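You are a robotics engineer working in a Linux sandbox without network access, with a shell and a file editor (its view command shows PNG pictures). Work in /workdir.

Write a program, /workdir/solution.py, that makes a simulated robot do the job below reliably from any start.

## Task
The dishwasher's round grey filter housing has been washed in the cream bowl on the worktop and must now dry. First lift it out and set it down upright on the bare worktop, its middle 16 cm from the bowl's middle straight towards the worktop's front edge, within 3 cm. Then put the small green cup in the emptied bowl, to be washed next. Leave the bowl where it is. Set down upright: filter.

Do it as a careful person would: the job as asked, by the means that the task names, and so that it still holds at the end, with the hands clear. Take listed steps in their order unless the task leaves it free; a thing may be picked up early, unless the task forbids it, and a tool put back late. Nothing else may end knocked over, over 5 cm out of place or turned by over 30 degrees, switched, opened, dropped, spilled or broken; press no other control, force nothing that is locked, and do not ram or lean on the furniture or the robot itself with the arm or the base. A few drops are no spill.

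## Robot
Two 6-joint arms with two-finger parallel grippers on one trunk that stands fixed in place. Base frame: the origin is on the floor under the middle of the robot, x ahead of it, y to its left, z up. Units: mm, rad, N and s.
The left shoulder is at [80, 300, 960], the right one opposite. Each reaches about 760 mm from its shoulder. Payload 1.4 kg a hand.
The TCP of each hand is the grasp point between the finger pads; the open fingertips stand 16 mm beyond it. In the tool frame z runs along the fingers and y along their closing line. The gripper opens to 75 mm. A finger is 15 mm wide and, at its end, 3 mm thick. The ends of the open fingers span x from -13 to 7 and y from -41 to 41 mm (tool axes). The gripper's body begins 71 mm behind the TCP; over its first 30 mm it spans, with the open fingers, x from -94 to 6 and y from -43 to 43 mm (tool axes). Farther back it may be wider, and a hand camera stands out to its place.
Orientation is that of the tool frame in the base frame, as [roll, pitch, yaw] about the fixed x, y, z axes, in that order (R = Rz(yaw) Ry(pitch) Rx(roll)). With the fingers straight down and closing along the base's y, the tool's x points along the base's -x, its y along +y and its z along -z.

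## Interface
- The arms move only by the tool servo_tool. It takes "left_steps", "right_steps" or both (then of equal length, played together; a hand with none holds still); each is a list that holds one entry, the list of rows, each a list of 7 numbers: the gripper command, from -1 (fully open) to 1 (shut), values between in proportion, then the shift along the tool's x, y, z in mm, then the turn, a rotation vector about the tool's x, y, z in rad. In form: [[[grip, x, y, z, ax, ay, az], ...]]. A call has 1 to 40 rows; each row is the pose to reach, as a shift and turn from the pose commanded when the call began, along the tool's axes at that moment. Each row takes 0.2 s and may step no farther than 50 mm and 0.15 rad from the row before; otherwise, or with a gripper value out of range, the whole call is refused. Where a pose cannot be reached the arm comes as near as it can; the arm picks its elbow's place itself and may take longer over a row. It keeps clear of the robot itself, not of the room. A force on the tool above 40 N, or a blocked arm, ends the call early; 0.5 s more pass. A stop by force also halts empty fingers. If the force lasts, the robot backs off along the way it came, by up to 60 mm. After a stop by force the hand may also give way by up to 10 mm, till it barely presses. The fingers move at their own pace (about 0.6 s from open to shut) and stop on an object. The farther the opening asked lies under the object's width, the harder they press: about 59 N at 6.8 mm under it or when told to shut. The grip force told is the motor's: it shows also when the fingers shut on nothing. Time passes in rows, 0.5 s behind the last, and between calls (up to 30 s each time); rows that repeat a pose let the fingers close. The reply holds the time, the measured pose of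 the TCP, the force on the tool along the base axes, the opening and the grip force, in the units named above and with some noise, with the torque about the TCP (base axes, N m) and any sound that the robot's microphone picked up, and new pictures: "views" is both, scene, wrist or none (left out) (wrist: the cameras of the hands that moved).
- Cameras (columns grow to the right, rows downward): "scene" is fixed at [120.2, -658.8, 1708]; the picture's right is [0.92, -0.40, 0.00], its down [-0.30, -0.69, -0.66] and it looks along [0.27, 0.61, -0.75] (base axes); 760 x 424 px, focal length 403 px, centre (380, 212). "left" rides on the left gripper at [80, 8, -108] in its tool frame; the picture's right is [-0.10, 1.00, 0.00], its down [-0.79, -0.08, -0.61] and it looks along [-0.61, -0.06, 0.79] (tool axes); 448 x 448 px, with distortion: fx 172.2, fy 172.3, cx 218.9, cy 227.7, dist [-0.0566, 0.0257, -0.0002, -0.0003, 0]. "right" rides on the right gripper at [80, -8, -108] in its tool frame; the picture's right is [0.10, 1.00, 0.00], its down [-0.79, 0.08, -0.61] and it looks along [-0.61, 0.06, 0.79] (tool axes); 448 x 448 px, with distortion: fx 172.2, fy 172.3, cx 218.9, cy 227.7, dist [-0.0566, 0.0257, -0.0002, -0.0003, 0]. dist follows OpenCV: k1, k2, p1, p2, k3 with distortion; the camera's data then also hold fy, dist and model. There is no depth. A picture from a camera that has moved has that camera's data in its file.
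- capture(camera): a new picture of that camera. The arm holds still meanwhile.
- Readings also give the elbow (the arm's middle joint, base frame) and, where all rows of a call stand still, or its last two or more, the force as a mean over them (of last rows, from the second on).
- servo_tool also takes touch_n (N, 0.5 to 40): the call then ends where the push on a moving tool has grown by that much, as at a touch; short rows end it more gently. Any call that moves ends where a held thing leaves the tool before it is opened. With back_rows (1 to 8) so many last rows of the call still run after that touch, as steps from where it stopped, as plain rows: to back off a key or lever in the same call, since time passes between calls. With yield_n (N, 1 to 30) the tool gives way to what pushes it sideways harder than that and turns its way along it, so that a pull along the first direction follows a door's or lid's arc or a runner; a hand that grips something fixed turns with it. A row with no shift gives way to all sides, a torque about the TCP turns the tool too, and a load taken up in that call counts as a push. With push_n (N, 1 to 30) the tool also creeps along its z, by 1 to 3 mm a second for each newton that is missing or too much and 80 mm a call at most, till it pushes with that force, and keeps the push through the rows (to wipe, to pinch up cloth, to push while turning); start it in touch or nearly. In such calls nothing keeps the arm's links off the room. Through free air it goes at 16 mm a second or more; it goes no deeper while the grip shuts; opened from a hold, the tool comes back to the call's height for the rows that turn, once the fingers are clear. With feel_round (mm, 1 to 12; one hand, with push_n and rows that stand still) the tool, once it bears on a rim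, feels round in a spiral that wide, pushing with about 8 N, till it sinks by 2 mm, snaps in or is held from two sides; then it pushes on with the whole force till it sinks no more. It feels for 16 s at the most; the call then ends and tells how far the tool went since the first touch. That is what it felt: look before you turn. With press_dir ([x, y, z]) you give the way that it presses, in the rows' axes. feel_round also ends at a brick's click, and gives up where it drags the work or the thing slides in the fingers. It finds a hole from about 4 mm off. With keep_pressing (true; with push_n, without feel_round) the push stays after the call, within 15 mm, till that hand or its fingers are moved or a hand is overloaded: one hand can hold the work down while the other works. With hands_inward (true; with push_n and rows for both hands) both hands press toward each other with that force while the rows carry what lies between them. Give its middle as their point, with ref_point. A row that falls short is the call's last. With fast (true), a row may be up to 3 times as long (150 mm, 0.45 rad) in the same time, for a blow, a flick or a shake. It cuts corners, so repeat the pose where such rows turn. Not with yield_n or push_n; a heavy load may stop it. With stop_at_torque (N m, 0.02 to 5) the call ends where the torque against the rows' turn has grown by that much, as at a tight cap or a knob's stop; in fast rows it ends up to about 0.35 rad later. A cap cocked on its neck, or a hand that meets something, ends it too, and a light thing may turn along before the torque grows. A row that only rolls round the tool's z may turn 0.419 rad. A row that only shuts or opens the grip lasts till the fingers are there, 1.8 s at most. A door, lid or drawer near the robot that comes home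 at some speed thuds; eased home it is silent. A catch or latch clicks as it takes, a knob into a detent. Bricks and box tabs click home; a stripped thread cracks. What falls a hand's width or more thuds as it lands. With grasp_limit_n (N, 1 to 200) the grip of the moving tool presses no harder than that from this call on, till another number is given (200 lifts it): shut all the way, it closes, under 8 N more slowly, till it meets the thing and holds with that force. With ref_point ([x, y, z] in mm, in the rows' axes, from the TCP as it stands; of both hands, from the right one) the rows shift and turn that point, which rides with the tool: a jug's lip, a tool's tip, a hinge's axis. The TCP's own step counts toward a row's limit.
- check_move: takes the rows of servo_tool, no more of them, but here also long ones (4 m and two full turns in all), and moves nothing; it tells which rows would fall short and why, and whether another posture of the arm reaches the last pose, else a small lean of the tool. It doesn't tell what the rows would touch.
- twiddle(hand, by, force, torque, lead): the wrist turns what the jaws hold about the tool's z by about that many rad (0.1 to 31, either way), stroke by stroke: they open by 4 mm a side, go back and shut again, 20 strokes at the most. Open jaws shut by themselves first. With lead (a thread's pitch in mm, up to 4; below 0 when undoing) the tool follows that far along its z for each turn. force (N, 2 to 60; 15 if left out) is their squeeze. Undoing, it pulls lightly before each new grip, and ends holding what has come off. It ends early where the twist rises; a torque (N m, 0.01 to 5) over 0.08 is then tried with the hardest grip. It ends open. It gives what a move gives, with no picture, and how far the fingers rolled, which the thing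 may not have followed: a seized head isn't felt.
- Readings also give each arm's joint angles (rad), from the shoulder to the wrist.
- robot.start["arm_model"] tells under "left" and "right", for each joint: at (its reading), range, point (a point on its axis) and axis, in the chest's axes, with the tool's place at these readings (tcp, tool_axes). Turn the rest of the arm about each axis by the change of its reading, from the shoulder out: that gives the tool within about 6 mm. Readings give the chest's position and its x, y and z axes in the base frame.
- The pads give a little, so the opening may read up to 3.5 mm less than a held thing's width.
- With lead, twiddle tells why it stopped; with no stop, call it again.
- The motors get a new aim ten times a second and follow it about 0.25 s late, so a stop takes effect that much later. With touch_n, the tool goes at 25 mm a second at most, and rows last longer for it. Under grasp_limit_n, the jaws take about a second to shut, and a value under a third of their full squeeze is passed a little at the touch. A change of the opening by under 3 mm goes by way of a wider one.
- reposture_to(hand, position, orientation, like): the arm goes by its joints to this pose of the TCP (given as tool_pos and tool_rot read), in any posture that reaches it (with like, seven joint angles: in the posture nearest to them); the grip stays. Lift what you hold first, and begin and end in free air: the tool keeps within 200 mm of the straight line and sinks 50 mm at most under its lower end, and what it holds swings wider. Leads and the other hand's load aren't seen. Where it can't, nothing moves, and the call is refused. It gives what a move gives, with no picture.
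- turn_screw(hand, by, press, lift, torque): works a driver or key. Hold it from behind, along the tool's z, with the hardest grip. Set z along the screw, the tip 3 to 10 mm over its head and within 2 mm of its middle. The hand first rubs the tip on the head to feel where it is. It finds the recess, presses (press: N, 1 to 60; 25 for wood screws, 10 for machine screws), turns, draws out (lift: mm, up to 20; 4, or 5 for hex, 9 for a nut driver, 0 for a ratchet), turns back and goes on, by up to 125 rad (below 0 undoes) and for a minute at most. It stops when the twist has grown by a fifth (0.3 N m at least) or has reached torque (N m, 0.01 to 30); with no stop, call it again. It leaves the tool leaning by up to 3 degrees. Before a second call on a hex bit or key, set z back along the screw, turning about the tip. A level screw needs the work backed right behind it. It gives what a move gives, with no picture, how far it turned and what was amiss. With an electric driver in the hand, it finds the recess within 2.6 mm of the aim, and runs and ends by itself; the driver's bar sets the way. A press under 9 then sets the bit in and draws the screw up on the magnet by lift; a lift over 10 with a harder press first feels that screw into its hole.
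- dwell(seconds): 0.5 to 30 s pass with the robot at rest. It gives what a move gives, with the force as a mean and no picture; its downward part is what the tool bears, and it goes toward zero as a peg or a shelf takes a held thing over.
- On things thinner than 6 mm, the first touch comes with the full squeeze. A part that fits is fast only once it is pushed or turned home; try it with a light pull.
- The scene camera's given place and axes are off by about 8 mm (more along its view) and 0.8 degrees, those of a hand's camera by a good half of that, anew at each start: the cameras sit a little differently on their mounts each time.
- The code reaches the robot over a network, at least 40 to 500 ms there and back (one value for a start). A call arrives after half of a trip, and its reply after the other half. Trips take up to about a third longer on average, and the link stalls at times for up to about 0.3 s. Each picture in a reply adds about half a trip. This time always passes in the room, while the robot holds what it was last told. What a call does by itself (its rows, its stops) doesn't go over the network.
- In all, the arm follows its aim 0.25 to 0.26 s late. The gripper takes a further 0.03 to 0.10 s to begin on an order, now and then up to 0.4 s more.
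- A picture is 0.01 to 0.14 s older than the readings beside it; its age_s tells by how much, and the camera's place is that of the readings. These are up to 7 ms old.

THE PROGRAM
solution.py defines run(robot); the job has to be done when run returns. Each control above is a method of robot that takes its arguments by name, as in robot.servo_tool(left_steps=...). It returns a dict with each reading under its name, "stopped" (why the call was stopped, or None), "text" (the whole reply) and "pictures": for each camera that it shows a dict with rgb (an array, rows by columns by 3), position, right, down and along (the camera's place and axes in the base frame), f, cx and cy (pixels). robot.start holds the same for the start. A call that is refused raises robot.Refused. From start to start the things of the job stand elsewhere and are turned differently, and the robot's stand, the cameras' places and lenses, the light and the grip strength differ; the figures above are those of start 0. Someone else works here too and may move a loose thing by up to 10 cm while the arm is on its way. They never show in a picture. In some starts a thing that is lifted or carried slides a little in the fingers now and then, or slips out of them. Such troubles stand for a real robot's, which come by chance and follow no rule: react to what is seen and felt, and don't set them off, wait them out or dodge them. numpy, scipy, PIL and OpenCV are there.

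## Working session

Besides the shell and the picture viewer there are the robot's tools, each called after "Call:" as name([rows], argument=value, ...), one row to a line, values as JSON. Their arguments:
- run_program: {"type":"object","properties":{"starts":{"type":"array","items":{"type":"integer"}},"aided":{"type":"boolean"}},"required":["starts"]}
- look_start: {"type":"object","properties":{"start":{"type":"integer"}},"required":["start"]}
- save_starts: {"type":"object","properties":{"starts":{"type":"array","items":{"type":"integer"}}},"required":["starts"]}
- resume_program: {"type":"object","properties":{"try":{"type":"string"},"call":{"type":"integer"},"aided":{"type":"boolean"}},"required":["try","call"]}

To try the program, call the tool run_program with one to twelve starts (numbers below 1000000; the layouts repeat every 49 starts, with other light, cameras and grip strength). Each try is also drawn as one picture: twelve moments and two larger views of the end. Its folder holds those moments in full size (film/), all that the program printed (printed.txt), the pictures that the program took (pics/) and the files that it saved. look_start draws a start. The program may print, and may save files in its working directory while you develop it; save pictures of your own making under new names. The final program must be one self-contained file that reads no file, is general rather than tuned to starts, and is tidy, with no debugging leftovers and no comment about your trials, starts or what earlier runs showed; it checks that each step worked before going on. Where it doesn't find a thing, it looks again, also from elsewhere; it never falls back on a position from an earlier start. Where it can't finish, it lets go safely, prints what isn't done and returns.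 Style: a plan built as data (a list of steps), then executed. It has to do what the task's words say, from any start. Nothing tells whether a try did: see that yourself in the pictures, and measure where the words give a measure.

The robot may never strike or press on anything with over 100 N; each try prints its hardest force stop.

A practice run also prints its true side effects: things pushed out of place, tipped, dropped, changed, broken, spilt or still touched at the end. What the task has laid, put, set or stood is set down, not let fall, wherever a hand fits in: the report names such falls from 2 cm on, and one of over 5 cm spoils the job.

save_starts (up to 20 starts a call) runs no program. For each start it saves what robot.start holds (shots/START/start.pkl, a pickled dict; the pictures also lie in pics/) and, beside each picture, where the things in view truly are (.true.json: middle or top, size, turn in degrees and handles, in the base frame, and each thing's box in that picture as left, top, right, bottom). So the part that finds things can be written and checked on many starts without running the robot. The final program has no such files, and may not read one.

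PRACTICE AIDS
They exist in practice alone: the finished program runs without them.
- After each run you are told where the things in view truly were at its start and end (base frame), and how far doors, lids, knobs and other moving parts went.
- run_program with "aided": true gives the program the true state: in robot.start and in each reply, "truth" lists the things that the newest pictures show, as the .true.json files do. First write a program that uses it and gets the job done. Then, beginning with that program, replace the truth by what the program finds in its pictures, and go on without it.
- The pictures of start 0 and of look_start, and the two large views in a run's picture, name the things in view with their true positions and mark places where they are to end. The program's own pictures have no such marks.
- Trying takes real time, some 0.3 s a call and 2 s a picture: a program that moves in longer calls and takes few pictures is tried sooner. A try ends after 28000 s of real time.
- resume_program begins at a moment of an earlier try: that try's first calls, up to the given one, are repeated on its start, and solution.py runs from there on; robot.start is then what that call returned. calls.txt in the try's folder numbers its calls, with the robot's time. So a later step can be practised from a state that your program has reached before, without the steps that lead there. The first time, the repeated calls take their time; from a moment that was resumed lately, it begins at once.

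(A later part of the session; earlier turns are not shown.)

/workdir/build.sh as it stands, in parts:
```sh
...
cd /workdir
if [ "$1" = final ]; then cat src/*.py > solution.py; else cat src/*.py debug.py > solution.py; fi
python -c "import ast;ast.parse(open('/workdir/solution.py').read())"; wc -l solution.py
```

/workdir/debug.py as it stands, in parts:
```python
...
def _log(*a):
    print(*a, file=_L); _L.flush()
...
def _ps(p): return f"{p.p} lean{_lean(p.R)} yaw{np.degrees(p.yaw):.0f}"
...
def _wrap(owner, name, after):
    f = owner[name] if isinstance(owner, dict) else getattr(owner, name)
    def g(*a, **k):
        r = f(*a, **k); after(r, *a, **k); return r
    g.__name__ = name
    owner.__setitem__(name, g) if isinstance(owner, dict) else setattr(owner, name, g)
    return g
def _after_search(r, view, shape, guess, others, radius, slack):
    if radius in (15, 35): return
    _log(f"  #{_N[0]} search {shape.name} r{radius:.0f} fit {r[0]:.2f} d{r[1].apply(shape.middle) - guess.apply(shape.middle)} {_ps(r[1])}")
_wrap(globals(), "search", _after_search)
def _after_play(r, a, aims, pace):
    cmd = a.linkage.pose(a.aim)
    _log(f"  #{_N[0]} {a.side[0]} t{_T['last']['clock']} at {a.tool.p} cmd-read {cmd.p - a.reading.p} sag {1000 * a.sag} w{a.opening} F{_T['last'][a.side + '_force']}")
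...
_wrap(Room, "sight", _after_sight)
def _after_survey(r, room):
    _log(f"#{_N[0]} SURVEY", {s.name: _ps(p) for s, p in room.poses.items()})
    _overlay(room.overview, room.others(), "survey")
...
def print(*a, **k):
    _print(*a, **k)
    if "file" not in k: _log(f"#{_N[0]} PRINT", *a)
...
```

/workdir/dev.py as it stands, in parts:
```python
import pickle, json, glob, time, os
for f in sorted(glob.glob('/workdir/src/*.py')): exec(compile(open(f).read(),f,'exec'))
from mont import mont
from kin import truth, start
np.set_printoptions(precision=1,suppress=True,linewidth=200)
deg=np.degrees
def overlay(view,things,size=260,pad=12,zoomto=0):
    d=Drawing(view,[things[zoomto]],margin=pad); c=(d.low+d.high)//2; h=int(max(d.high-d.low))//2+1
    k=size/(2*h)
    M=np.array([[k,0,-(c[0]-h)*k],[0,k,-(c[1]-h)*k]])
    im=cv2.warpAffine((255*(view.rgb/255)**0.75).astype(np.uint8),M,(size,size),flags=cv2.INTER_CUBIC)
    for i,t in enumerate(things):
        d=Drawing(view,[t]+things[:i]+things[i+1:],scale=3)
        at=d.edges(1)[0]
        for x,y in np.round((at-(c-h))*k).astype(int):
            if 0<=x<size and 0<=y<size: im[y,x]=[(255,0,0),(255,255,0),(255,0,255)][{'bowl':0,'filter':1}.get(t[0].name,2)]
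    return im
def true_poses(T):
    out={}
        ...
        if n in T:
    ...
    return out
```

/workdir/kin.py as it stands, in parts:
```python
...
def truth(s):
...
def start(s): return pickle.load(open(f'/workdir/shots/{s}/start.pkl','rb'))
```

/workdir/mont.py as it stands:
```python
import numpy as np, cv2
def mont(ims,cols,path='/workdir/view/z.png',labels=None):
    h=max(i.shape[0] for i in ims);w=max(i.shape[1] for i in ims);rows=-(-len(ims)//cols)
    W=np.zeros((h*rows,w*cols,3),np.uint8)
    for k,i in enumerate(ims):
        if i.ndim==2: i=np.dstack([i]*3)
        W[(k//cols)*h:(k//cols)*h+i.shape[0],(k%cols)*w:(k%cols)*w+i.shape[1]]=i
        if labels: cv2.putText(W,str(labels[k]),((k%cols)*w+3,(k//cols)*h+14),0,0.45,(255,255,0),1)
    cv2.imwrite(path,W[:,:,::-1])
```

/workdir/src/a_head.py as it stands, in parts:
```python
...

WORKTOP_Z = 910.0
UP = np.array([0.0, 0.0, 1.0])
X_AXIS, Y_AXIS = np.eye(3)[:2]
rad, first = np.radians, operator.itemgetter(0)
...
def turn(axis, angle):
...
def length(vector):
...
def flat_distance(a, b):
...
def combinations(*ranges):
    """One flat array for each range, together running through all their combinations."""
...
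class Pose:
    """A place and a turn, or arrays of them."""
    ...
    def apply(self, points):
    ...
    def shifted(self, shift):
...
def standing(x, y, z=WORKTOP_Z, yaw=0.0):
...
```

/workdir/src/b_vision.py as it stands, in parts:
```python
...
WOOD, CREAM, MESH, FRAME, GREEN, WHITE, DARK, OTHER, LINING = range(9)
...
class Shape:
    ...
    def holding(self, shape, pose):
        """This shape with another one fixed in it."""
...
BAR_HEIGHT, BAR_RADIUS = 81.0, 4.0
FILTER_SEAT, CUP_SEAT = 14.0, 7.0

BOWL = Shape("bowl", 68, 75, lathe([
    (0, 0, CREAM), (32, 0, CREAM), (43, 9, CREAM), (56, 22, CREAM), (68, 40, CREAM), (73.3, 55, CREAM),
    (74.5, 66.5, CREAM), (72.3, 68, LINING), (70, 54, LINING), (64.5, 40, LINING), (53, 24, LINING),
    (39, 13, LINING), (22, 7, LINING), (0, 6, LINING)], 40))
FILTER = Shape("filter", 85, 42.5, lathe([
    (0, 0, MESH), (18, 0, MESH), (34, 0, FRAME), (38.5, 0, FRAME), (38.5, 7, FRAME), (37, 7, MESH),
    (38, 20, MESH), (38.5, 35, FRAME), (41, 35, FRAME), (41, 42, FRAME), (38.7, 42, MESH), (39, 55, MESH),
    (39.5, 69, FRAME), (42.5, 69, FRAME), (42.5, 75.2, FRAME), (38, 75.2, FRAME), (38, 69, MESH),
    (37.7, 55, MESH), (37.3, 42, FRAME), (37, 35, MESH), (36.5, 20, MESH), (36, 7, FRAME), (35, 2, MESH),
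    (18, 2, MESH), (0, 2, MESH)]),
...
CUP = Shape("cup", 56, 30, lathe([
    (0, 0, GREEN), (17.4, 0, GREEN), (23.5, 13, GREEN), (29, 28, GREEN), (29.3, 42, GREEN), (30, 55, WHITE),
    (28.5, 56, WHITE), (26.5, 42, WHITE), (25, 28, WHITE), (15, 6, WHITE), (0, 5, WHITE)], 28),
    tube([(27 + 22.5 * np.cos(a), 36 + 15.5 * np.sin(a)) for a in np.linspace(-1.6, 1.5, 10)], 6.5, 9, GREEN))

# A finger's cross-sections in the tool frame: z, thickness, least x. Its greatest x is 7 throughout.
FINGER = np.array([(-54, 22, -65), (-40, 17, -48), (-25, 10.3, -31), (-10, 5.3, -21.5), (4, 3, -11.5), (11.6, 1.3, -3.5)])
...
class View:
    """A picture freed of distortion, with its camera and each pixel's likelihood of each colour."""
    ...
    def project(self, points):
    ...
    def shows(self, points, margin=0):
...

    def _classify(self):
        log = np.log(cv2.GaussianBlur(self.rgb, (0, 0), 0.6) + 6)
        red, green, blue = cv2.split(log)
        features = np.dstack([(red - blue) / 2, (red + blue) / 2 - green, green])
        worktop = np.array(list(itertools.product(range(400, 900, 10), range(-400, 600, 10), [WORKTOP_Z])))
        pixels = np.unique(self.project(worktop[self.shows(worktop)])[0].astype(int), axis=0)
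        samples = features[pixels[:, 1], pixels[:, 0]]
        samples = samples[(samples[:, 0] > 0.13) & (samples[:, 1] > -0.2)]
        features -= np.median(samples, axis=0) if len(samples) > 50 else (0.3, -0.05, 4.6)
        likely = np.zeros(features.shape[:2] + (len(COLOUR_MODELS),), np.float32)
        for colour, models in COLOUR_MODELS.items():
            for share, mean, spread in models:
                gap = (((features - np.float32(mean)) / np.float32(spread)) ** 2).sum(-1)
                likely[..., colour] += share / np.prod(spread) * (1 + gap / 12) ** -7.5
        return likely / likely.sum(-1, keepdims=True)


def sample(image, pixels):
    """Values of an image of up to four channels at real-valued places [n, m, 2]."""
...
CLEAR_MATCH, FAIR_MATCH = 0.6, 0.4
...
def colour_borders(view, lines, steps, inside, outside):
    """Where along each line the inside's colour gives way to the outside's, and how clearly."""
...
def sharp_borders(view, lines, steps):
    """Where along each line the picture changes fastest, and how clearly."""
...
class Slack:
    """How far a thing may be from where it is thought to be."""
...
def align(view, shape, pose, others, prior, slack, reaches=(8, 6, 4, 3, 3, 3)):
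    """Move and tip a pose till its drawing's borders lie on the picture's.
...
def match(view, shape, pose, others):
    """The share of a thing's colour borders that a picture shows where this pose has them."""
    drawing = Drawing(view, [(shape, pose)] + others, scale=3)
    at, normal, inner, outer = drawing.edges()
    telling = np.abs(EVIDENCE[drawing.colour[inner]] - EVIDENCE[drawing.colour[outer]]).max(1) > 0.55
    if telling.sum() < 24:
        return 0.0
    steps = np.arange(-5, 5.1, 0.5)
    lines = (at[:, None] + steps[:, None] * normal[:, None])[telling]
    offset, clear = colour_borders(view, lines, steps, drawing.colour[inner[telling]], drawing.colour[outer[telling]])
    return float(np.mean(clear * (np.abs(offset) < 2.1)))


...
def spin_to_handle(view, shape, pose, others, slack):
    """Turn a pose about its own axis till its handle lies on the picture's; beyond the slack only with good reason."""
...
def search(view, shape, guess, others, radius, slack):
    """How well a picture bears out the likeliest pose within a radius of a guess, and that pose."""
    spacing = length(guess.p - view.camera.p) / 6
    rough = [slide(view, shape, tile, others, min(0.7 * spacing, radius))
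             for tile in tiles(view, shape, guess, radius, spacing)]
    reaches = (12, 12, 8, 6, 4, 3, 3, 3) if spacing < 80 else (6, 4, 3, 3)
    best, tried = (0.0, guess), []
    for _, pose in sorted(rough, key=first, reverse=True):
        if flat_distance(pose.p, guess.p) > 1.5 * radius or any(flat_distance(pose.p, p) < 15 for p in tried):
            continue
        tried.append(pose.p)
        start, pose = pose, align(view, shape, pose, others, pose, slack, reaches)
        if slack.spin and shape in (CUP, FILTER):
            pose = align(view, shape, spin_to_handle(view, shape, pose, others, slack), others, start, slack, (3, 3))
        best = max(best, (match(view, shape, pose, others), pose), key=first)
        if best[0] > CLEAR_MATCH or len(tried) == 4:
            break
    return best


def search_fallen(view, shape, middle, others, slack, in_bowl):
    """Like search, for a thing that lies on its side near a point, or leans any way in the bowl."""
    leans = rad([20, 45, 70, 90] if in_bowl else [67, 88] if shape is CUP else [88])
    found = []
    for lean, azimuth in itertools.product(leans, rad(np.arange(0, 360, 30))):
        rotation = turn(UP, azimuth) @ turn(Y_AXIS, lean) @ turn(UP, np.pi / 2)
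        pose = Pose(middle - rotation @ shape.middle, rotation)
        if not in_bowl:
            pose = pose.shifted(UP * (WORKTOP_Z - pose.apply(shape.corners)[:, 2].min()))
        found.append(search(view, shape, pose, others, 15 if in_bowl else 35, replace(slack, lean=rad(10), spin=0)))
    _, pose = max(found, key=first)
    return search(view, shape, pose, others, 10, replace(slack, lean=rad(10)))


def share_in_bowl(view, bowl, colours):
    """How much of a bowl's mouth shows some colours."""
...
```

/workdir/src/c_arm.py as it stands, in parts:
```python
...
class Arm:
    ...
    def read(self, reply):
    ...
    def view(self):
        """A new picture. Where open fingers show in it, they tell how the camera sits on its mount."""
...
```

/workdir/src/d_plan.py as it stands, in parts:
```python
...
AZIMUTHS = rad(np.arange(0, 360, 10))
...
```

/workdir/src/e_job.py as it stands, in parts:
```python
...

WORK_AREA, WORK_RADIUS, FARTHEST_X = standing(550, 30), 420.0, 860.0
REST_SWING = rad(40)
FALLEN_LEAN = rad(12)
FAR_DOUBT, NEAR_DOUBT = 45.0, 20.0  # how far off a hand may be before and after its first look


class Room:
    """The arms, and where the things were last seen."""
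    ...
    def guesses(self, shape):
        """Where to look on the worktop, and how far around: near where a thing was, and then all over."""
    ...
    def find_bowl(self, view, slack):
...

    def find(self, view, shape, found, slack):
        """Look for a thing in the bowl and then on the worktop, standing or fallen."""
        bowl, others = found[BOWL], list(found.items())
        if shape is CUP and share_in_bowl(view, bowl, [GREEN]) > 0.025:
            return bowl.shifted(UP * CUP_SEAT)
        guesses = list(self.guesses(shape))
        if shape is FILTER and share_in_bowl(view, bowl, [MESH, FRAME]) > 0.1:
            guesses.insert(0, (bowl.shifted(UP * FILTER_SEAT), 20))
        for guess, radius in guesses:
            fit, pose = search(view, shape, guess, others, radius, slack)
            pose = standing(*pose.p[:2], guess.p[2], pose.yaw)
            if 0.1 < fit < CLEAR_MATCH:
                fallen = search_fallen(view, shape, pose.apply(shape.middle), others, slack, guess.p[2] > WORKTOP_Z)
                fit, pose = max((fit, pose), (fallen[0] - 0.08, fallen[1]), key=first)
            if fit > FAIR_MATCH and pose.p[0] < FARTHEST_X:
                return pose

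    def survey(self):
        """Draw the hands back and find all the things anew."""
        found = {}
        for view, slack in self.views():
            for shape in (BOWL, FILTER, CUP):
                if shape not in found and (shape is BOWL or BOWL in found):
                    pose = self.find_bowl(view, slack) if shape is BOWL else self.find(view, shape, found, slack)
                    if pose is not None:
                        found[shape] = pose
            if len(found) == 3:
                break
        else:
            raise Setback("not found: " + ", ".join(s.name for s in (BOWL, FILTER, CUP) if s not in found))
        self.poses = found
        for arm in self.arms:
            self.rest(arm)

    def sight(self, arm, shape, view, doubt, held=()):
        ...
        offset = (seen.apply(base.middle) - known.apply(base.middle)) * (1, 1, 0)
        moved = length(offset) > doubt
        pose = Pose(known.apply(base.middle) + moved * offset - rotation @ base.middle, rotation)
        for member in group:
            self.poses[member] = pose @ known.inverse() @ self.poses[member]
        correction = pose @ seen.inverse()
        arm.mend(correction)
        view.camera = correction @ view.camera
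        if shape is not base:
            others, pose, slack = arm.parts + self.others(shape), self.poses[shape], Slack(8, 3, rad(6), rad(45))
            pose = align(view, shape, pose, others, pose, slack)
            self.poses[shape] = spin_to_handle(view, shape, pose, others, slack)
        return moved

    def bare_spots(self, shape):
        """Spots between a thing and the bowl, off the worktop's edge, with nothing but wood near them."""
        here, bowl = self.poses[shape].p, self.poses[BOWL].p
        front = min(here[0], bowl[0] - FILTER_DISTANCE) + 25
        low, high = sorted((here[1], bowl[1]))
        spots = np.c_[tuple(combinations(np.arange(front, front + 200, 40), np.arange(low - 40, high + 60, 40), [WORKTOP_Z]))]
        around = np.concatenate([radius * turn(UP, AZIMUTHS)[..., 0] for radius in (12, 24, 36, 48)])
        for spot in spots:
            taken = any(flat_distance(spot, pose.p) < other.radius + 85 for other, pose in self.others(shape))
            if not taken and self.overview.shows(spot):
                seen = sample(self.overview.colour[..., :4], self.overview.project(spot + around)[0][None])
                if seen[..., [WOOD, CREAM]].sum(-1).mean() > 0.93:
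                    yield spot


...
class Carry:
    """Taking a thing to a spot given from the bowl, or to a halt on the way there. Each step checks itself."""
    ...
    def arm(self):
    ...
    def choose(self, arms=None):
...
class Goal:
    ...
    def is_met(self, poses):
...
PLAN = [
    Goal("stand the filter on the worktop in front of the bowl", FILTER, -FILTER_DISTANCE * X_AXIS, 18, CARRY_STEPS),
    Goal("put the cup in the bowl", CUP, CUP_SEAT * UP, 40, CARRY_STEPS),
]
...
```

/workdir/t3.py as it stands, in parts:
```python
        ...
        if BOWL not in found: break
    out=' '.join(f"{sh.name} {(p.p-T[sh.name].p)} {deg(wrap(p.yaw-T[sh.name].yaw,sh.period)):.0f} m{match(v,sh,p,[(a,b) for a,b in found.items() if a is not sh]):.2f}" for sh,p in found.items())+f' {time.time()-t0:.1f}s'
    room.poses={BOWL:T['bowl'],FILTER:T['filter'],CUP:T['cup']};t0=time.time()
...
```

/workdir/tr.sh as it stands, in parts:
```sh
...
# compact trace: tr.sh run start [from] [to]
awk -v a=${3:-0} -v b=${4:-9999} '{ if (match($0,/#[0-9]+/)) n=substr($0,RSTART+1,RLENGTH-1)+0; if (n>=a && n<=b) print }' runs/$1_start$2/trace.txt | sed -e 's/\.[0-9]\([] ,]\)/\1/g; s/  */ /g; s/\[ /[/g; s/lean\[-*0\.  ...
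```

View /workdir/view/m.png

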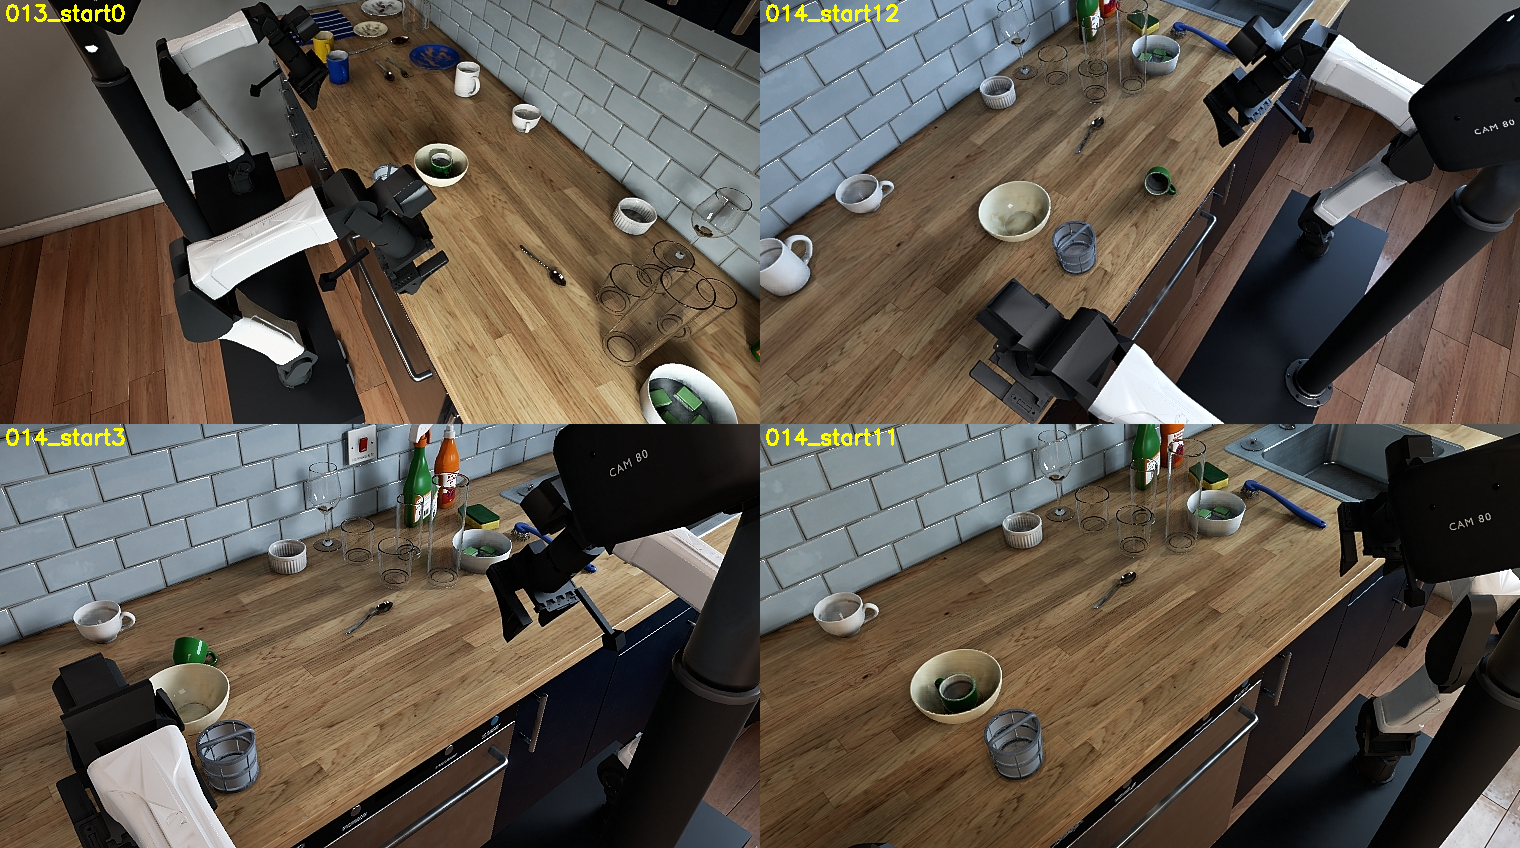

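```bash
cd /workdir && cat > t6.py <<'E'
from dev import *
import re,sys,ast
class R: pass
def load(f):
    j=json.load(open(f[:-3]+'json')); j['rgb']=cv2.imread(f)[:,:,::-1]; return j
def truths(d):
    out={}
    for l in open(d+'/trace.txt'):
        if ' truth [' in l:
            out[int(re.search(r'#(\d+)',l).group(1))]={t[0]:t[1:] for t in ast.literal_eval(l.split('truth',1)[1].strip())}
    return out
if __name__=='__main__':
  np.set_printoptions(precision=0)
  for d in sys.argv[1:]:
    s=int(d.split('start')[1]); r=R(); r.start=start(s%49)
    TT=truths(d); last=None
    for f in sorted(glob.glob(d+'/pics/*scene.png'))[1:]:
        n=int(os.path.basename(f)[:3]); T=TT.get(n)
        if not T or 'bowl' not in T: continue
        key=str({k:np.round(np.array(v[0])/5).tolist() for k,v in T.items()})
        if key==last: continue
        last=key
        room=Room(r); v=room.overview=View(load(f)); t0=time.time()
        sl=Slack(40,5,rad(1),np.inf); found={BOWL:room.find_bowl(v,sl)}
        if found[BOWL] is None: print(d[5:],n,'NO BOWL'); continue
        out=f"{d[5:]} #{n} green {share_in_bowl(v,found[BOWL],[GREEN]):.3f} grey {share_in_bowl(v,found[BOWL],[MESH,FRAME]):.2f}"
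        e=found[BOWL].apply(BOWL.middle)-T['bowl'][0]
        for sh in (FILTER,CUP):
            p=room.find(v,sh,found,sl)
            if sh.name not in T: out+=f" | {sh.name} hidden {p and p.p}"
            elif p is not None:
                out+=f" | {sh.name} {p.apply(sh.middle)-T[sh.name][0]-e} lean {deg(p.lean):.0f}/{T[sh.name][2]} m{match(v,sh,p,list(found.items())):.2f}"; found[sh]=p
            else: out+=f" | {sh.name} NONE {T[sh.name]}"
        print(out,f"{time.time()-t0:.1f}s",flush=True)
E
(python t6.py runs/013* runs/014_start1? > /tmp/a.txt 2>&1 &) ; python t6.py runs/014_start? > /tmp/b.txt 2>&1; sleep 5; cat /tmp/a.txt /tmp/b.txt
```

```text
013_start0 #3 green 0.001 grey 0.73 | filter NONE ([585.0, 50.0, 968.0], -90.0, 0) | cup [-4. 14.  0.] lean 0/0 m0.71 2.3s
013_start0 #50 green 0.001 grey 0.16 | filter [ 2.  3. -2.] lean 0/0 m1.00 | cup [-4. 14.  0.] lean 0/0 m0.68 4.0s
013_start1 #3 green 0.001 grey 0.71 | filter [ 1.  0. -2.] lean 0/0 m0.92 | cup [13.  1.  0.] lean 0/0 m0.77 1.1s
013_start1 #86 green 0.001 grey 0.03 | filter [ 1.  0. -2.] lean 0/0 m1.00 | cup [  31. -282. -109.] lean 0/11 m0.77 1.5s
013_start2 #3 green 0.001 grey 0.75 | filter [ 12.  18. -16.] lean 0/0 m0.59 | cup [-11.  -1.   0.] lean 0/0 m0.76 2.0s
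013_start2 #73 green 0.001 grey 0.06 | filter NONE ([341.0, -149.0, 40.0], 29.0, 87) | cup [-12.  -2.   0.] lean 0/0 m0.75 2.1s
013_start22 #3 green 0.001 grey 0.69 | filter [-0. -5. -2.] lean 0/0 m0.85 | cup [ 1. 12.  0.] lean 0/0 m0.74 1.0s
014_start10 #3 green 0.002 grey 0.73 | filter [ 1. -3. -2.] lean 0/0 m0.65 | cup [-7.  7.  0.] lean 0/0 m0.77 1.0s
014_start11 #3 green 0.001 grey 0.67 | filter [ 4. -1. -2.] lean 0/0 m0.90 | cup [ -4. -10.   0.] lean 0/0 m0.84 1.2s
014_start11 #80 green 0.001 grey 0.02 | filter [ 0. -2. -2.] lean 0/0 m1.00 | cup [-248. -358. -100.] lean 0/8 m0.80 1.6s
014_start12 #3 green 0.001 grey 0.69 | filter [ 4. -1. -2.] lean 0/0 m0.94 | cup [  9. -10.   0.] lean 0/0 m0.75 1.1s
014_start12 #48 green 0.002 grey 0.01 | filter [-0. -4. -2.] lean 0/0 m1.00 | cup [ 12. -11.   0.] lean 0/0 m0.75 1.3s
014_start12 #76 green 0.001 grey 0.01 | filter [-0. -4. -2.] lean 0/0 m1.00 | cup NONE ([419.0, -218.0, 932.0], -170.0, 67) 3.6s
014_start13 #3 green 0.001 grey 0.72 | filter [ 0.  3. -2.] lean 0/0 m0.90 | cup [10.  3.  0.] lean 0/0 m0.68 0.8s
014_start13 #97 green 0.181 grey 0.07 | filter [-1.  1. -2.] lean 0/0 m0.97 | cup [-9.  4.  4.] lean 0/68 m0.07 0.8s
014_start2 #3 green 0.001 grey 0.74 | filter [ 15.  23. -16.] lean 0/0 m0.59 | cup [-11.  -1.   0.] lean 0/0 m0.76 2.2s
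014_start2 #96 green 0.001 grey 0.05 | filter [-2.  3. -2.] lean 0/0 m0.97 | cup [-12.  -1.   0.] lean 0/0 m0.77 1.3s
014_start2 #154 green 0.001 grey 0.05 | filter [-1.  3. -2.] lean 0/0 m0.97 | cup [-188. -249.   -8.] lean 0/0 m0.77 1.3s
014_start3 #3 green 0.001 grey 0.65 | filter [ 3. -1. -2.] lean 0/0 m0.69 | cup [14. -9.  0.] lean 0/0 m0.81 1.1s
014_start3 #88 green 0.001 grey 0.02 | filter [-2. -0. -2.] lean 0/0 m0.94 | cup NONE ([744.0, 93.0, 932.0], -115.0, 67) 3.6s
014_start4 #3 green 0.004 grey 0.71 | filter [-1. -3. -2.] lean 0/0 m0.88 | cup [-12. -11.   0.] lean 0/0 m0.79 1.0s
014_start4 #49 green 0.004 grey 0.01 | filter [-3. -2. -2.] lean 0/0 m1.00 | cup [-10.  -8.   0.] lean 0/0 m0.69 1.4s
014_start4 #193 green 0.004 grey 0.01 | filter [-3. -1. -2.] lean 0/0 m1.00 | cup [-10.   1.   0.] lean 0/0 m0.83 1.7s
014_start5 #3 green 0.001 grey 0.69 | filter [ 0. -0. -2.] lean 0/0 m0.93 | cup [10.  4.  0.] lean 0/0 m0.71 1.2s
014_start6 #3 green 0.002 grey 0.73 | filter [-0. -2. -2.] lean 0/0 m0.89 | cup [ 9. -2.  0.] lean 0/0 m0.78 1.2s
014_start6 #51 green 0.001 grey 0.05 | filter [-1. -2. -2.] lean 0/0 m0.92 | cup [11. -1.  0.] lean 0/0 m0.81 1.5s
014_start7 #3 green 0.004 grey 0.49 | filter [-1.  3. -2.] lean 0/0 m0.47 | cup [ 6. 13.  0.] lean 0/0 m0.80 4.9s
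014_start7 98 NO BOWL
014_start8 #3 green 0.001 grey 0.65 | filter [ 0. -2. -2.] lean 0/0 m0.93 | cup [  5. -12.   0.] lean 0/0 m0.84 1.2s
014_start8 #95 green 0.002 grey 0.02 | filter [ 1. -1. -2.] lean 0/0 m1.00 | cup [-109. -172. -103.] lean 0/8 m0.75 1.5s
014_start8 #159 green 0.115 grey 0.06 | filter [ 1. -1. -2.] lean 0/0 m1.00 | cup [ 6. -3. -1.] lean 0/0 m0.29 1.0s
014_start9 #3 green 0.002 grey 0.74 | filter [-1. -1. -2.] lean 0/0 m0.82 | cup [ 6. -0.  0.] lean 0/0 m0.77 1.0s
```

```bash
cd /workdir && cat > t8.py <<'E'
from t6 import *
ims=[]
for d,n in [('013_start0',3),('013_start2',3),('014_start7',3),('014_start7',98),('014_start12',76),('014_start3',88)]:
    v=View(load(f'runs/{d}/pics/{n:03d}_scene.png')); T=truths('runs/'+d)[n]; print(d,n,T)
    r=R(); r.start=start(int(d.split('start')[1])); room=Room(r); sl=Slack(40,5,rad(1),np.inf)
    b=room.find_bowl(v,sl); print(' bowl',b and b.p)
    for m in (BOWL.holding(FILTER, standing(0, 0, FILTER_SEAT)), BOWL):
        f,p=search(v,m,WORK_AREA,[],WORK_RADIUS,sl); print('   ',round(f,2),p.p,deg(p.lean))
    if b is None: b=standing(*T['bowl'][0][:2])
    f,p=search(v,FILTER,b.shifted(UP*FILTER_SEAT),[(BOWL,b)],20,sl); print(' filter',f,p.p)
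    things=[(BOWL,b),(FILTER,p)]
    ims.append(overlay(v,things,300,30))
    if n>3:
        c=standing(*T['cup'][0][:2]); f,p=search(v,CUP,WORK_AREA,[(BOWL,b)],WORK_RADIUS,sl); print(' cup',f,p.p)
        f,p=search(v,CUP,c,[(BOWL,b)],40,sl); print(' cup near',f,p.p)
        f,p=search_fallen(v,CUP,c.apply(CUP.middle),[(BOWL,b)],sl,False); print(' fallen',f,p.apply(CUP.middle),deg(p.lean))
        ims.append(overlay(v,[(CUP,p)],300,14))
cv2.imwrite('view/m.png',np.vstack([np.hstack((ims+[ims[0]*0])[k:k+5]) for k in (0,5)])[:,:,::-1])
E
python t8.py
```

```text
013_start0 3 {'filter': ([585.0, 50.0, 968.0], -90.0, 0), 'cup': ([550.0, -202.0, 938.0], -85.0, 0), 'bowl': ([585.0, 50.0, 944.0], -90.0, 0)}
 bowl [608.4  37.3 910. ]
    0.51 [608.2  37.6 909.9] 0.3659380028389749
    0.57 [608.4  37.3 910.1] 0.4667848823495419
 filter 0.0 [608.4  37.3 924. ]
013_start2 3 {'filter': ([670.0, 235.0, 968.0], -90.0, 0), 'cup': ([507.0, -15.0, 938.0], -8.0, 0), 'bowl': ([670.0, 235.0, 944.0], -90.0, 0)}
 bowl [679.6 245.8 910. ]
    0.72 [678.6 245.5 913.3] 0.47508448891132254
    0.74 [679.6 245.8 912.2] 0.44835371482596137
 filter 0.0 [679.6 245.8 924. ]
014_start7 3 {'filter': ([670.0, 127.0, 968.0], -90.0, 0), 'cup': ([418.0, -191.0, 938.0], -108.0, 0), 'bowl': ([670.0, 127.0, 944.0], -90.0, 0)}
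 bowl [661.1 131.9 910. ]
    0.54 [661.3 131.7 907.4] 0.7115743620853225
    0.59 [661.1 131.9 907. ] 0.7508911903979281
 filter 0.4620552361011505 [660.  134.8 925.9]
014_start7 98 {'filter': ([512.0, 124.0, 954.0], -102.0, 0), 'cup': ([676.0, 114.0, 946.0], -88.0, 0), 'bowl': ([670.0, 127.0, 944.0], -90.0, 0)}
 bowl None
    0.0 [1109.9  -73.6  910.6] 0.23127833379340237
    0.18 [ 501.9 -475.2  909.5] 0.0617651749990628
 filter 0.017641382291913033 [679.4 146.9 924.9]
 cup 0.3214532732963562 [667.9 126.5 909.6]
 cup near 0.28322112560272217 [667.8 126.2 909.5]
 fallen 0.15997089445590973 [666.9 126.1 938.7] 88.91975035646553
014_start12 76 {'filter': ([464.0, 47.0, 954.0], -98.0, 0), 'cup': ([419.0, -218.0, 932.0], -170.0, 67), 'bowl': ([620.0, 51.0, 944.0], -90.0, 0)}
 bowl [625.5  55.1 910. ]
    0.59 [626.2  55.3 915.7] 1.1228802050126083
    1.0 [625.5  55.1 916.2] 1.1178127860894258
 filter 0.008771919645369053 [645.7  69.1 924.4]
 cup 0.13953489065170288 [671.5  14.4 910. ]
 cup near 0.29954034090042114 [ 423.5 -202.7  909.7]
 fallen 0.5672639608383179 [ 431.9 -216.1  939. ] 93.06004021290819
014_start3 88 {'filter': ([473.0, 153.0, 954.0], -101.0, 0), 'cup': ([744.0, 93.0, 932.0], -115.0, 67), 'bowl': ([620.0, 159.0, 944.0], -89.0, 0)}
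 bowl [632.4 164.1 910. ]
    0.03 [1033.3 -260.5  909.5] 0.28312945197442263
    0.51 [632.4 164.1 914.2] 1.230585210855306
 filter 0.02756737731397152 [640.4 184.1 923.3]
 cup 0.3192578852176666 [763.2 104.9 909.6]
 cup near 0.30768218636512756 [763.4 106.1 909.9]
 fallen 0.7369697093963623 [775.1  96.5 938.7] 82.7010973052897
```

View /workdir/view/m.png

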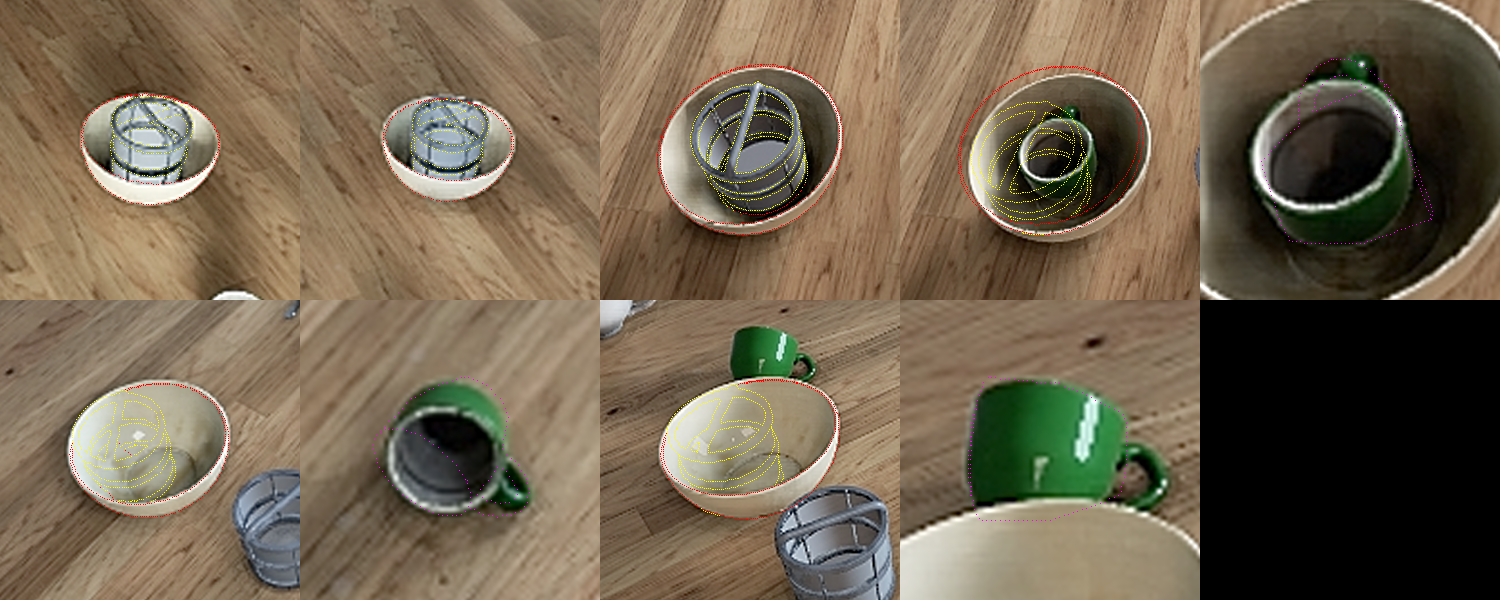

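```bash
cd /workdir && python - <<'E'
import re
def sub(f,a,b):
    s=open(f).read(); assert s.count(a)==1,(f,a,s.count(a)); open(f,'w').write(s.replace(a,b))
V='src/b_vision.py'; J='src/e_job.py'
sub(V,'''    def _classify(self):''','''    def share(self, colours, points):
        """How much of each row of points [row, point, xyz] shows some colours."""
        return (sample(self.colour[..., colours].sum(-1), self.project(points)[0]) * self.shows(points)).mean(-1)

    def _classify(self):''')
sub(V,'''    offset, clear = colour_borders(view, lines, steps, drawing.colour[inner[telling]], drawing.colour[outer[telling]])
    return float(np.mean(clear * (np.abs(offset) < 2.1)))
''','''    inside, outside = drawing.colour[inner[telling]], drawing.colour[outer[telling]]
    offset, clear = colour_borders(view, lines, steps, inside, outside)
    sharp_offset, sharp = sharp_borders(view, lines, steps)
    shaded = np.isin(inside, (CREAM, LINING)) * sharp * (np.abs(sharp_offset) < 1.6)  # shaded cream looks like wood
    return float(np.maximum(clear * (np.abs(offset) < 2.1), CLEAR_MATCH * shaded).mean())
''')
sub(V,'''    for _, pose in sorted(rough, key=first, reverse=True):
        if flat_distance''','''    for _, pose in sorted(rough + [(0.25, guess)], key=first, reverse=True):
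        if flat_distance''')
s=open(V).read()
s=s[:s.index('def search_fallen')]+'''def disc(radius, height):
    """Points spread over a level disc."""
    steps = np.arange(-radius, radius, min(radius / 3, 8)) + 0.1
    points = np.stack(combinations(steps, steps, [height]), -1)
    return points[length(points[:, :2]) < radius]


def likeliest_spot(view, shape, guess, radius):
    """The spot within a radius of a guess where a picture shows most of a thing's main colours."""
    spots = guess.p + disc(radius, 0.8 * shape.radius)
    shares = view.share(MAIN_COLOURS[shape], spots[:, None] + disc(shape.radius, 0))
    return spots[np.argmax(shares * (spots[:, 0] < FARTHEST_X))]


def search_fallen(view, shape, middle, others, slack, in_bowl):
    """Like search, for a thing that lies on its side near a point, or leans any way in the bowl."""
    found, slack = [], replace(slack, lean=rad(8))
    for lean, azimuth in itertools.product(BOWL_LEANS if in_bowl else [LYING_LEAN[shape]], rad(np.arange(0, 360, 30))):
        rotation = turn(UP, azimuth) @ turn(Y_AXIS, lean) @ turn(UP, np.pi / 2)
        pose = Pose(middle - rotation @ shape.middle, rotation)
        if not in_bowl:
            pose = pose.shifted(UP * (WORKTOP_Z - pose.apply(shape.corners)[:, 2].min()))
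        found.append(search(view, shape, pose, others, 15 if in_bowl else 35, replace(slack, spin=0)))
    likeliest = sorted(found, key=first, reverse=True)[:3]
    return max((search(view, shape, pose, others, 10, replace(slack, spin=np.inf)) for _, pose in likeliest), key=first)
'''
open(V,'w').write(s)
sub(V,'''# A finger's cross-sections''','''MAIN_COLOURS = {FILTER: [MESH, FRAME], CUP: [GREEN]}
LYING_LEAN = {FILTER: rad(88), CUP: rad(67)}
BOWL_LEANS = rad([20, 45, 70, 90])

# A finger's cross-sections''')
sub('src/a_head.py','WORKTOP_Z = 910.0\n','WORKTOP_Z, FARTHEST_X = 910.0, 860.0\n')
sub(J,'WORK_AREA, WORK_RADIUS, FARTHEST_X = standing(550, 30), 420.0, 860.0','WORK_AREA, WORK_RADIUS = standing(550, 30), 420.0')
s=open(J).read()
a=s.index('    def find(self'); b=s.index('    def survey')
s=s[:a]+'''    def find(self, view, shape, found, slack):
        """Look for a thing in the bowl and then on the worktop, standing or fallen."""
        bowl, others = found[BOWL], list(found.items())
        if view.share(MAIN_COLOURS[shape], bowl.apply(disc(66, BOWL.height))[None]) > SHARE_IN_BOWL[shape]:
            guess = bowl.shifted(UP * SEAT[shape])
            fit, pose = search(view, shape, guess, others, 20, slack)
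            return standing(*(pose if fit > FAIR_MATCH else guess).p[:2], guess.p[2], pose.yaw)
        for guess, radius in self.guesses(shape):
            fit, pose = search(view, shape, guess, others, radius, slack)
            pose = standing(*pose.p[:2], yaw=pose.yaw)
            if fit < CLEAR_MATCH:
                fallen = search_fallen(view, shape, likeliest_spot(view, shape, guess, radius), others, slack, False)
                fit, pose = max((fit, pose), (fallen[0] - 0.08, fallen[1]), key=first)
            if fit > FAIR_MATCH and pose.p[0] < FARTHEST_X:
                return pose

'''+s[b:]
s=s.replace('''            if not taken and self.overview.shows(spot):
                seen = sample(self.overview.colour[..., :4], self.overview.project(spot + around)[0][None])
                if seen[..., [WOOD, CREAM]].sum(-1).mean() > 0.93:
                    yield spot
''','''            if not taken and self.overview.share([WOOD, CREAM], spot + disc(48, 0)[None]) > 0.93:
                yield spot
''').replace('''        around = np.concatenate([radius * turn(UP, AZIMUTHS)[..., 0] for radius in (12, 24, 36, 48)])
''','').replace('''        spots = np.c_[tuple(combinations(np.arange(front, front + 200, 40), np.arange(low - 40, high + 60, 40), [WORKTOP_Z]))]
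        for spot in spots:''','''        for x, y in itertools.product(np.arange(front, front + 200, 40), np.arange(low - 40, high + 60, 40)):
            spot = np.array([x, y, WORKTOP_Z])''')
s=s.replace('FILTER_SEAT','SEAT[FILTER]').replace('CUP_SEAT','SEAT[CUP]').replace("FALLEN_LEAN = rad(12)\n","FALLEN_LEAN = rad(12)\nSHARE_IN_BOWL = {FILTER: 0.3, CUP: 0.025}  # how much of the bowl's mouth shows a thing that is in it, at least\n")
open(J,'w').write(s)
sub(V,'FILTER_SEAT, CUP_SEAT = 14.0, 7.0\n','')
sub(V,'LYING_LEAN = {','SEAT = {FILTER: 14.0, CUP: 7.0}  # how high each stands in the bowl\nLYING_LEAN = {')
E
sed -i 's/green {share_in_bowl.*:.2f}"/m{match(v,BOWL,found[BOWL],[]):.2f}"/; s/if found\[BOWL\] is None: print/if found[BOWL] is None and prev: room.poses={BOWL:prev}; found[BOWL]=room.find_bowl(v,sl); room.poses={}; print("tracked")\n        prev=found[BOWL] or prev\n        if found[BOWL] is None: print/; s/TT=truths(d); last=None/TT=truths(d); last=prev=None/' t6.py
(python t6.py runs/013* runs/014_start1? > /tmp/a.txt 2>&1 &) ; python t6.py runs/014_start? > /tmp/b.txt 2>&1; sleep 8; cat /tmp/a.txt /tmp/b.txt | cut -c5-
```

```text
start0 #3 m0.72 | filter [ 0.  0. -2.] lean 0/0 m0.52 | cup [-4. 14.  0.] lean 0/0 m0.71 1.0s
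start0 #50 m0.72 | filter [ 2.  3. -2.] lean 0/0 m1.00 | cup [-4. 14.  0.] lean 0/0 m0.68 1.3s
start1 #3 m0.99 | filter [ 1.  0. -2.] lean 0/0 m0.92 | cup [13.  1.  0.] lean 0/0 m0.77 1.2s
start1 #86 m0.99 | filter [ 1.  0. -2.] lean 0/0 m1.00 | cup [  31. -282. -109.] lean 0/11 m0.77 1.6s
start2 #3 m0.85 | filter [ 0.  0. -2.] lean 0/0 m0.79 | cup [-11.  -1.   0.] lean 0/0 m0.76 1.1s
start2 #73 m0.92 | filter NONE ([341.0, -149.0, 40.0], 29.0, 87) | cup [-12.  -2.   0.] lean 0/0 m0.75 3.6s
start22 #3 m0.83 | filter [-0. -5. -2.] lean 0/0 m0.85 | cup [ 1. 12.  0.] lean 0/0 m0.74 1.2s
start10 #3 m0.85 | filter [ 1. -3. -2.] lean 0/0 m0.65 | cup [-7.  7.  0.] lean 0/0 m0.77 1.2s
start11 #3 m0.50 | filter [ 4. -1. -2.] lean 0/0 m0.90 | cup [ -4. -10.   0.] lean 0/0 m0.84 1.3s
start11 #80 m0.72 | filter [ 0. -2. -2.] lean 0/0 m1.00 | cup [-248. -358. -100.] lean 0/8 m0.80 1.7s
start12 #3 m0.98 | filter [ 4. -1. -2.] lean 0/0 m0.94 | cup [  9. -10.   0.] lean 0/0 m0.75 1.2s
start12 #48 m0.84 | filter [-0. -4. -2.] lean 0/0 m1.00 | cup [ 12. -11.   0.] lean 0/0 m0.75 1.2s
start12 #76 m0.81 | filter [-0. -4. -2.] lean 0/0 m1.00 | cup [ 2. -3.  5.] lean 65/67 m0.74 4.3s
start13 #3 m0.93 | filter [ 0.  3. -2.] lean 0/0 m0.90 | cup [10.  3.  0.] lean 0/0 m0.68 1.0s
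start13 #97 m1.00 | filter [-1.  1. -2.] lean 0/0 m0.97 | cup [-9.  4.  4.] lean 0/68 m0.11 1.0s
start2 #3 m0.81 | filter [ 0.  0. -2.] lean 0/0 m0.81 | cup [-11.  -1.   0.] lean 0/0 m0.76 1.1s
start2 #96 m0.94 | filter [-2.  3. -2.] lean 0/0 m0.97 | cup [-12.  -1.   0.] lean 0/0 m0.77 1.2s
start2 #154 m0.94 | filter [-1.  3. -2.] lean 0/0 m0.97 | cup [-188. -249.   -8.] lean 0/0 m0.77 1.2s
start3 #3 m0.59 | filter [ 3. -1. -2.] lean 0/0 m0.69 | cup [14. -9.  0.] lean 0/0 m0.81 1.3s
start3 #88 m0.55 | filter [-2. -0. -2.] lean 0/0 m0.94 | cup [9. 8. 6.] lean 70/67 m0.86 4.3s
start4 #3 m0.88 | filter [-1. -3. -2.] lean 0/0 m0.88 | cup [-12. -11.   0.] lean 0/0 m0.79 1.1s
start4 #49 m0.87 | filter [-3. -2. -2.] lean 0/0 m1.00 | cup [-10.  -8.   0.] lean 0/0 m0.69 1.4s
start4 #193 m0.88 | filter [-3. -1. -2.] lean 0/0 m1.00 | cup [-10.   1.   0.] lean 0/0 m0.83 1.8s
start5 #3 m0.98 | filter [ 0. -0. -2.] lean 0/0 m0.93 | cup [10.  4.  0.] lean 0/0 m0.71 1.2s
start6 #3 m0.84 | filter [-0. -2. -2.] lean 0/0 m0.89 | cup [ 9. -2.  0.] lean 0/0 m0.78 1.2s
start6 #51 m0.94 | filter [-1. -2. -2.] lean 0/0 m0.92 | cup [11. -1.  0.] lean 0/0 m0.81 1.4s
start7 #3 m0.68 | filter [-1.  3. -2.] lean 0/0 m0.47 | cup [ 6. 13.  0.] lean 0/0 m0.80 1.8s
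ked
start7 #98 m0.72 | filter [ 1. -2. -2.] lean 0/0 m0.99 | cup [-6. 13. -1.] lean 0/0 m0.27 2.6s
start8 #3 m0.97 | filter [ 0. -2. -2.] lean 0/0 m0.93 | cup [  5. -12.   0.] lean 0/0 m0.84 1.1s
start8 #95 m0.95 | filter [ 1. -1. -2.] lean 0/0 m1.00 | cup [-109. -172. -103.] lean 0/8 m0.75 1.6s
start8 #159 m0.97 | filter [ 1. -1. -2.] lean 0/0 m1.00 | cup [ 6. -3. -1.] lean 0/0 m0.36 1.2s
start9 #3 m0.77 | filter [-1. -1. -2.] lean 0/0 m0.82 | cup [ 6. -0.  0.] lean 0/0 m0.77 1.1s
```

```bash
cd /workdir && cat > ed.py <<'E'
def sub(f,a,b):
    s=open(f).read(); assert s.count(a)==1,(f,a,s.count(a)); open(f,'w').write(s.replace(a,b))
def between(f,a,b,new):
    s=open(f).read(); i=s.index(a); j=s.index(b,i) if b else len(s); open(f,'w').write(s[:i]+new+s[j:])
H='src/a_head.py'; V='src/b_vision.py'; A='src/c_arm.py'; P='src/d_plan.py'; J='src/e_job.py'
E
python - <<'E'
from ed import *
between(J,'''        if shape is not base:
''','''    def bare_spots''','''        if shape is not base:
            self.sight_in_bowl(arm, shape, view)
        return moved

    def sight_in_bowl(self, arm, shape, view):
        others, pose, slack = arm.parts + self.others(shape), self.poses[shape], Slack(8, 3, rad(6), rad(45))
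        pose = spin_to_handle(view, shape, align(view, shape, pose, others, pose, slack), others, slack)
        fit = match(view, shape, pose, others)
        if fit < FAIR_MATCH:
            fallen = search_fallen(view, shape, pose.apply(shape.middle), others, Slack(15, 10, 0), True)
            fit, pose = max((fit, pose), (fallen[0] - 0.1, fallen[1]), key=first)
        self.poses[shape] = pose
        return fit

''')
s=open('debug.py').read()
s=s.replace('def _after_survey','_wrap(Room, "sight_in_bowl", lambda r, *a: _log(f"  #{_N[0]} in bowl fit {r:.2f}"))\ndef _after_survey').replace("radius in (15, 35)","radius in (10, 15, 35)")
s=s.replace('def _after_play','_wrap(globals(), "search_fallen", lambda r, v, sh, *a: _log(f"  #{_N[0]} fallen {sh.name} fit {r[0]:.2f} {_ps(r[1])}"))\ndef _after_play')
open('debug.py','w').write(s)
E
./build.sh
cat > t3.py <<'E'
from t6 import *
for s in map(int,sys.argv[1:]):
    r=R(); r.start=start(s); room=Room(r); t0=time.time()
    v=room.overview=View(r.start['pictures']['scene']); sl=Slack(40,5,rad(1),np.inf)
    T=true_poses(truth(s)); room.poses={BOWL:T['bowl'],FILTER:T['filter'],CUP:T['cup']}
    out=f"{s}"
    for g in PLAN:
        for k in range(3):
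            c=Carry(room,g.shape,g.offset); t0=time.time(); c.choose(); room.poses[g.shape]=c.move.place
            out+=f" | {g.shape.name} {c.arm.side[0]} {c.move.cost:.2f} {time.time()-t0:.1f}s"
            if g.is_met(room.poses): break
    for az in (0,90,180,270):
        Rm=turn(UP,rad(az))@turn(Y_AXIS,rad(67))@turn(UP,rad(70)); p=Pose(T['cup'].p,Rm); room.poses[CUP]=p.shifted(UP*(WORKTOP_Z-p.apply(CUP.corners)[:,2].min()))
        c=Carry(room,CUP,PLAN[1].offset); t0=time.time()
        try: c.choose(); out+=f" | L{az} {c.arm.side[0]} {c.move.cost:.2f} {'direct' if flat_distance(c.move.place.p,c.target)<1 else 'halt'} {time.time()-t0:.1f}s"
        except Setback: out+=f" | L{az} NONE"
    print(out,flush=True)
E
python t3.py 0 3 4 12 33
```

```text
1323 solution.py
0 | filter l 0.09 0.4s | cup r 0.60 0.2s | L0 r 2.58 direct 4.7s | L90 NONE | L180 r 1.23 halt 4.8s | L270 r 1.29 direct 9.0s
3 | filter l 0.09 0.3s | cup l 0.41 0.1s | L0 r 2.13 halt 6.7s | L90 l 2.07 halt 10.4s | L180 r 1.26 halt 11.2s | L270 r 1.16 halt 13.0s
4 | filter l 0.18 0.2s | cup r 1.21 3.8s | cup l 0.68 0.2s | L0 r 3.03 halt 5.3s | L90 NONE | L180 r 1.67 halt 5.1s | L270 r 1.53 halt 5.8s
12 | filter l 0.13 0.4s | cup r 0.86 0.1s | L0 r 2.25 direct 7.7s | L90 r 3.27 direct 5.7s | L180 r 1.32 halt 5.9s | L270 r 1.19 direct 8.3s
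33 | filter l 0.37 0.1s | cup r 2.05 1.6s | cup l 1.49 2.2s | L0 r 3.83 halt 5.1s | L90 NONE | L180 r 2.94 halt 7.5s | L270 r 2.51 halt 3.9s
```

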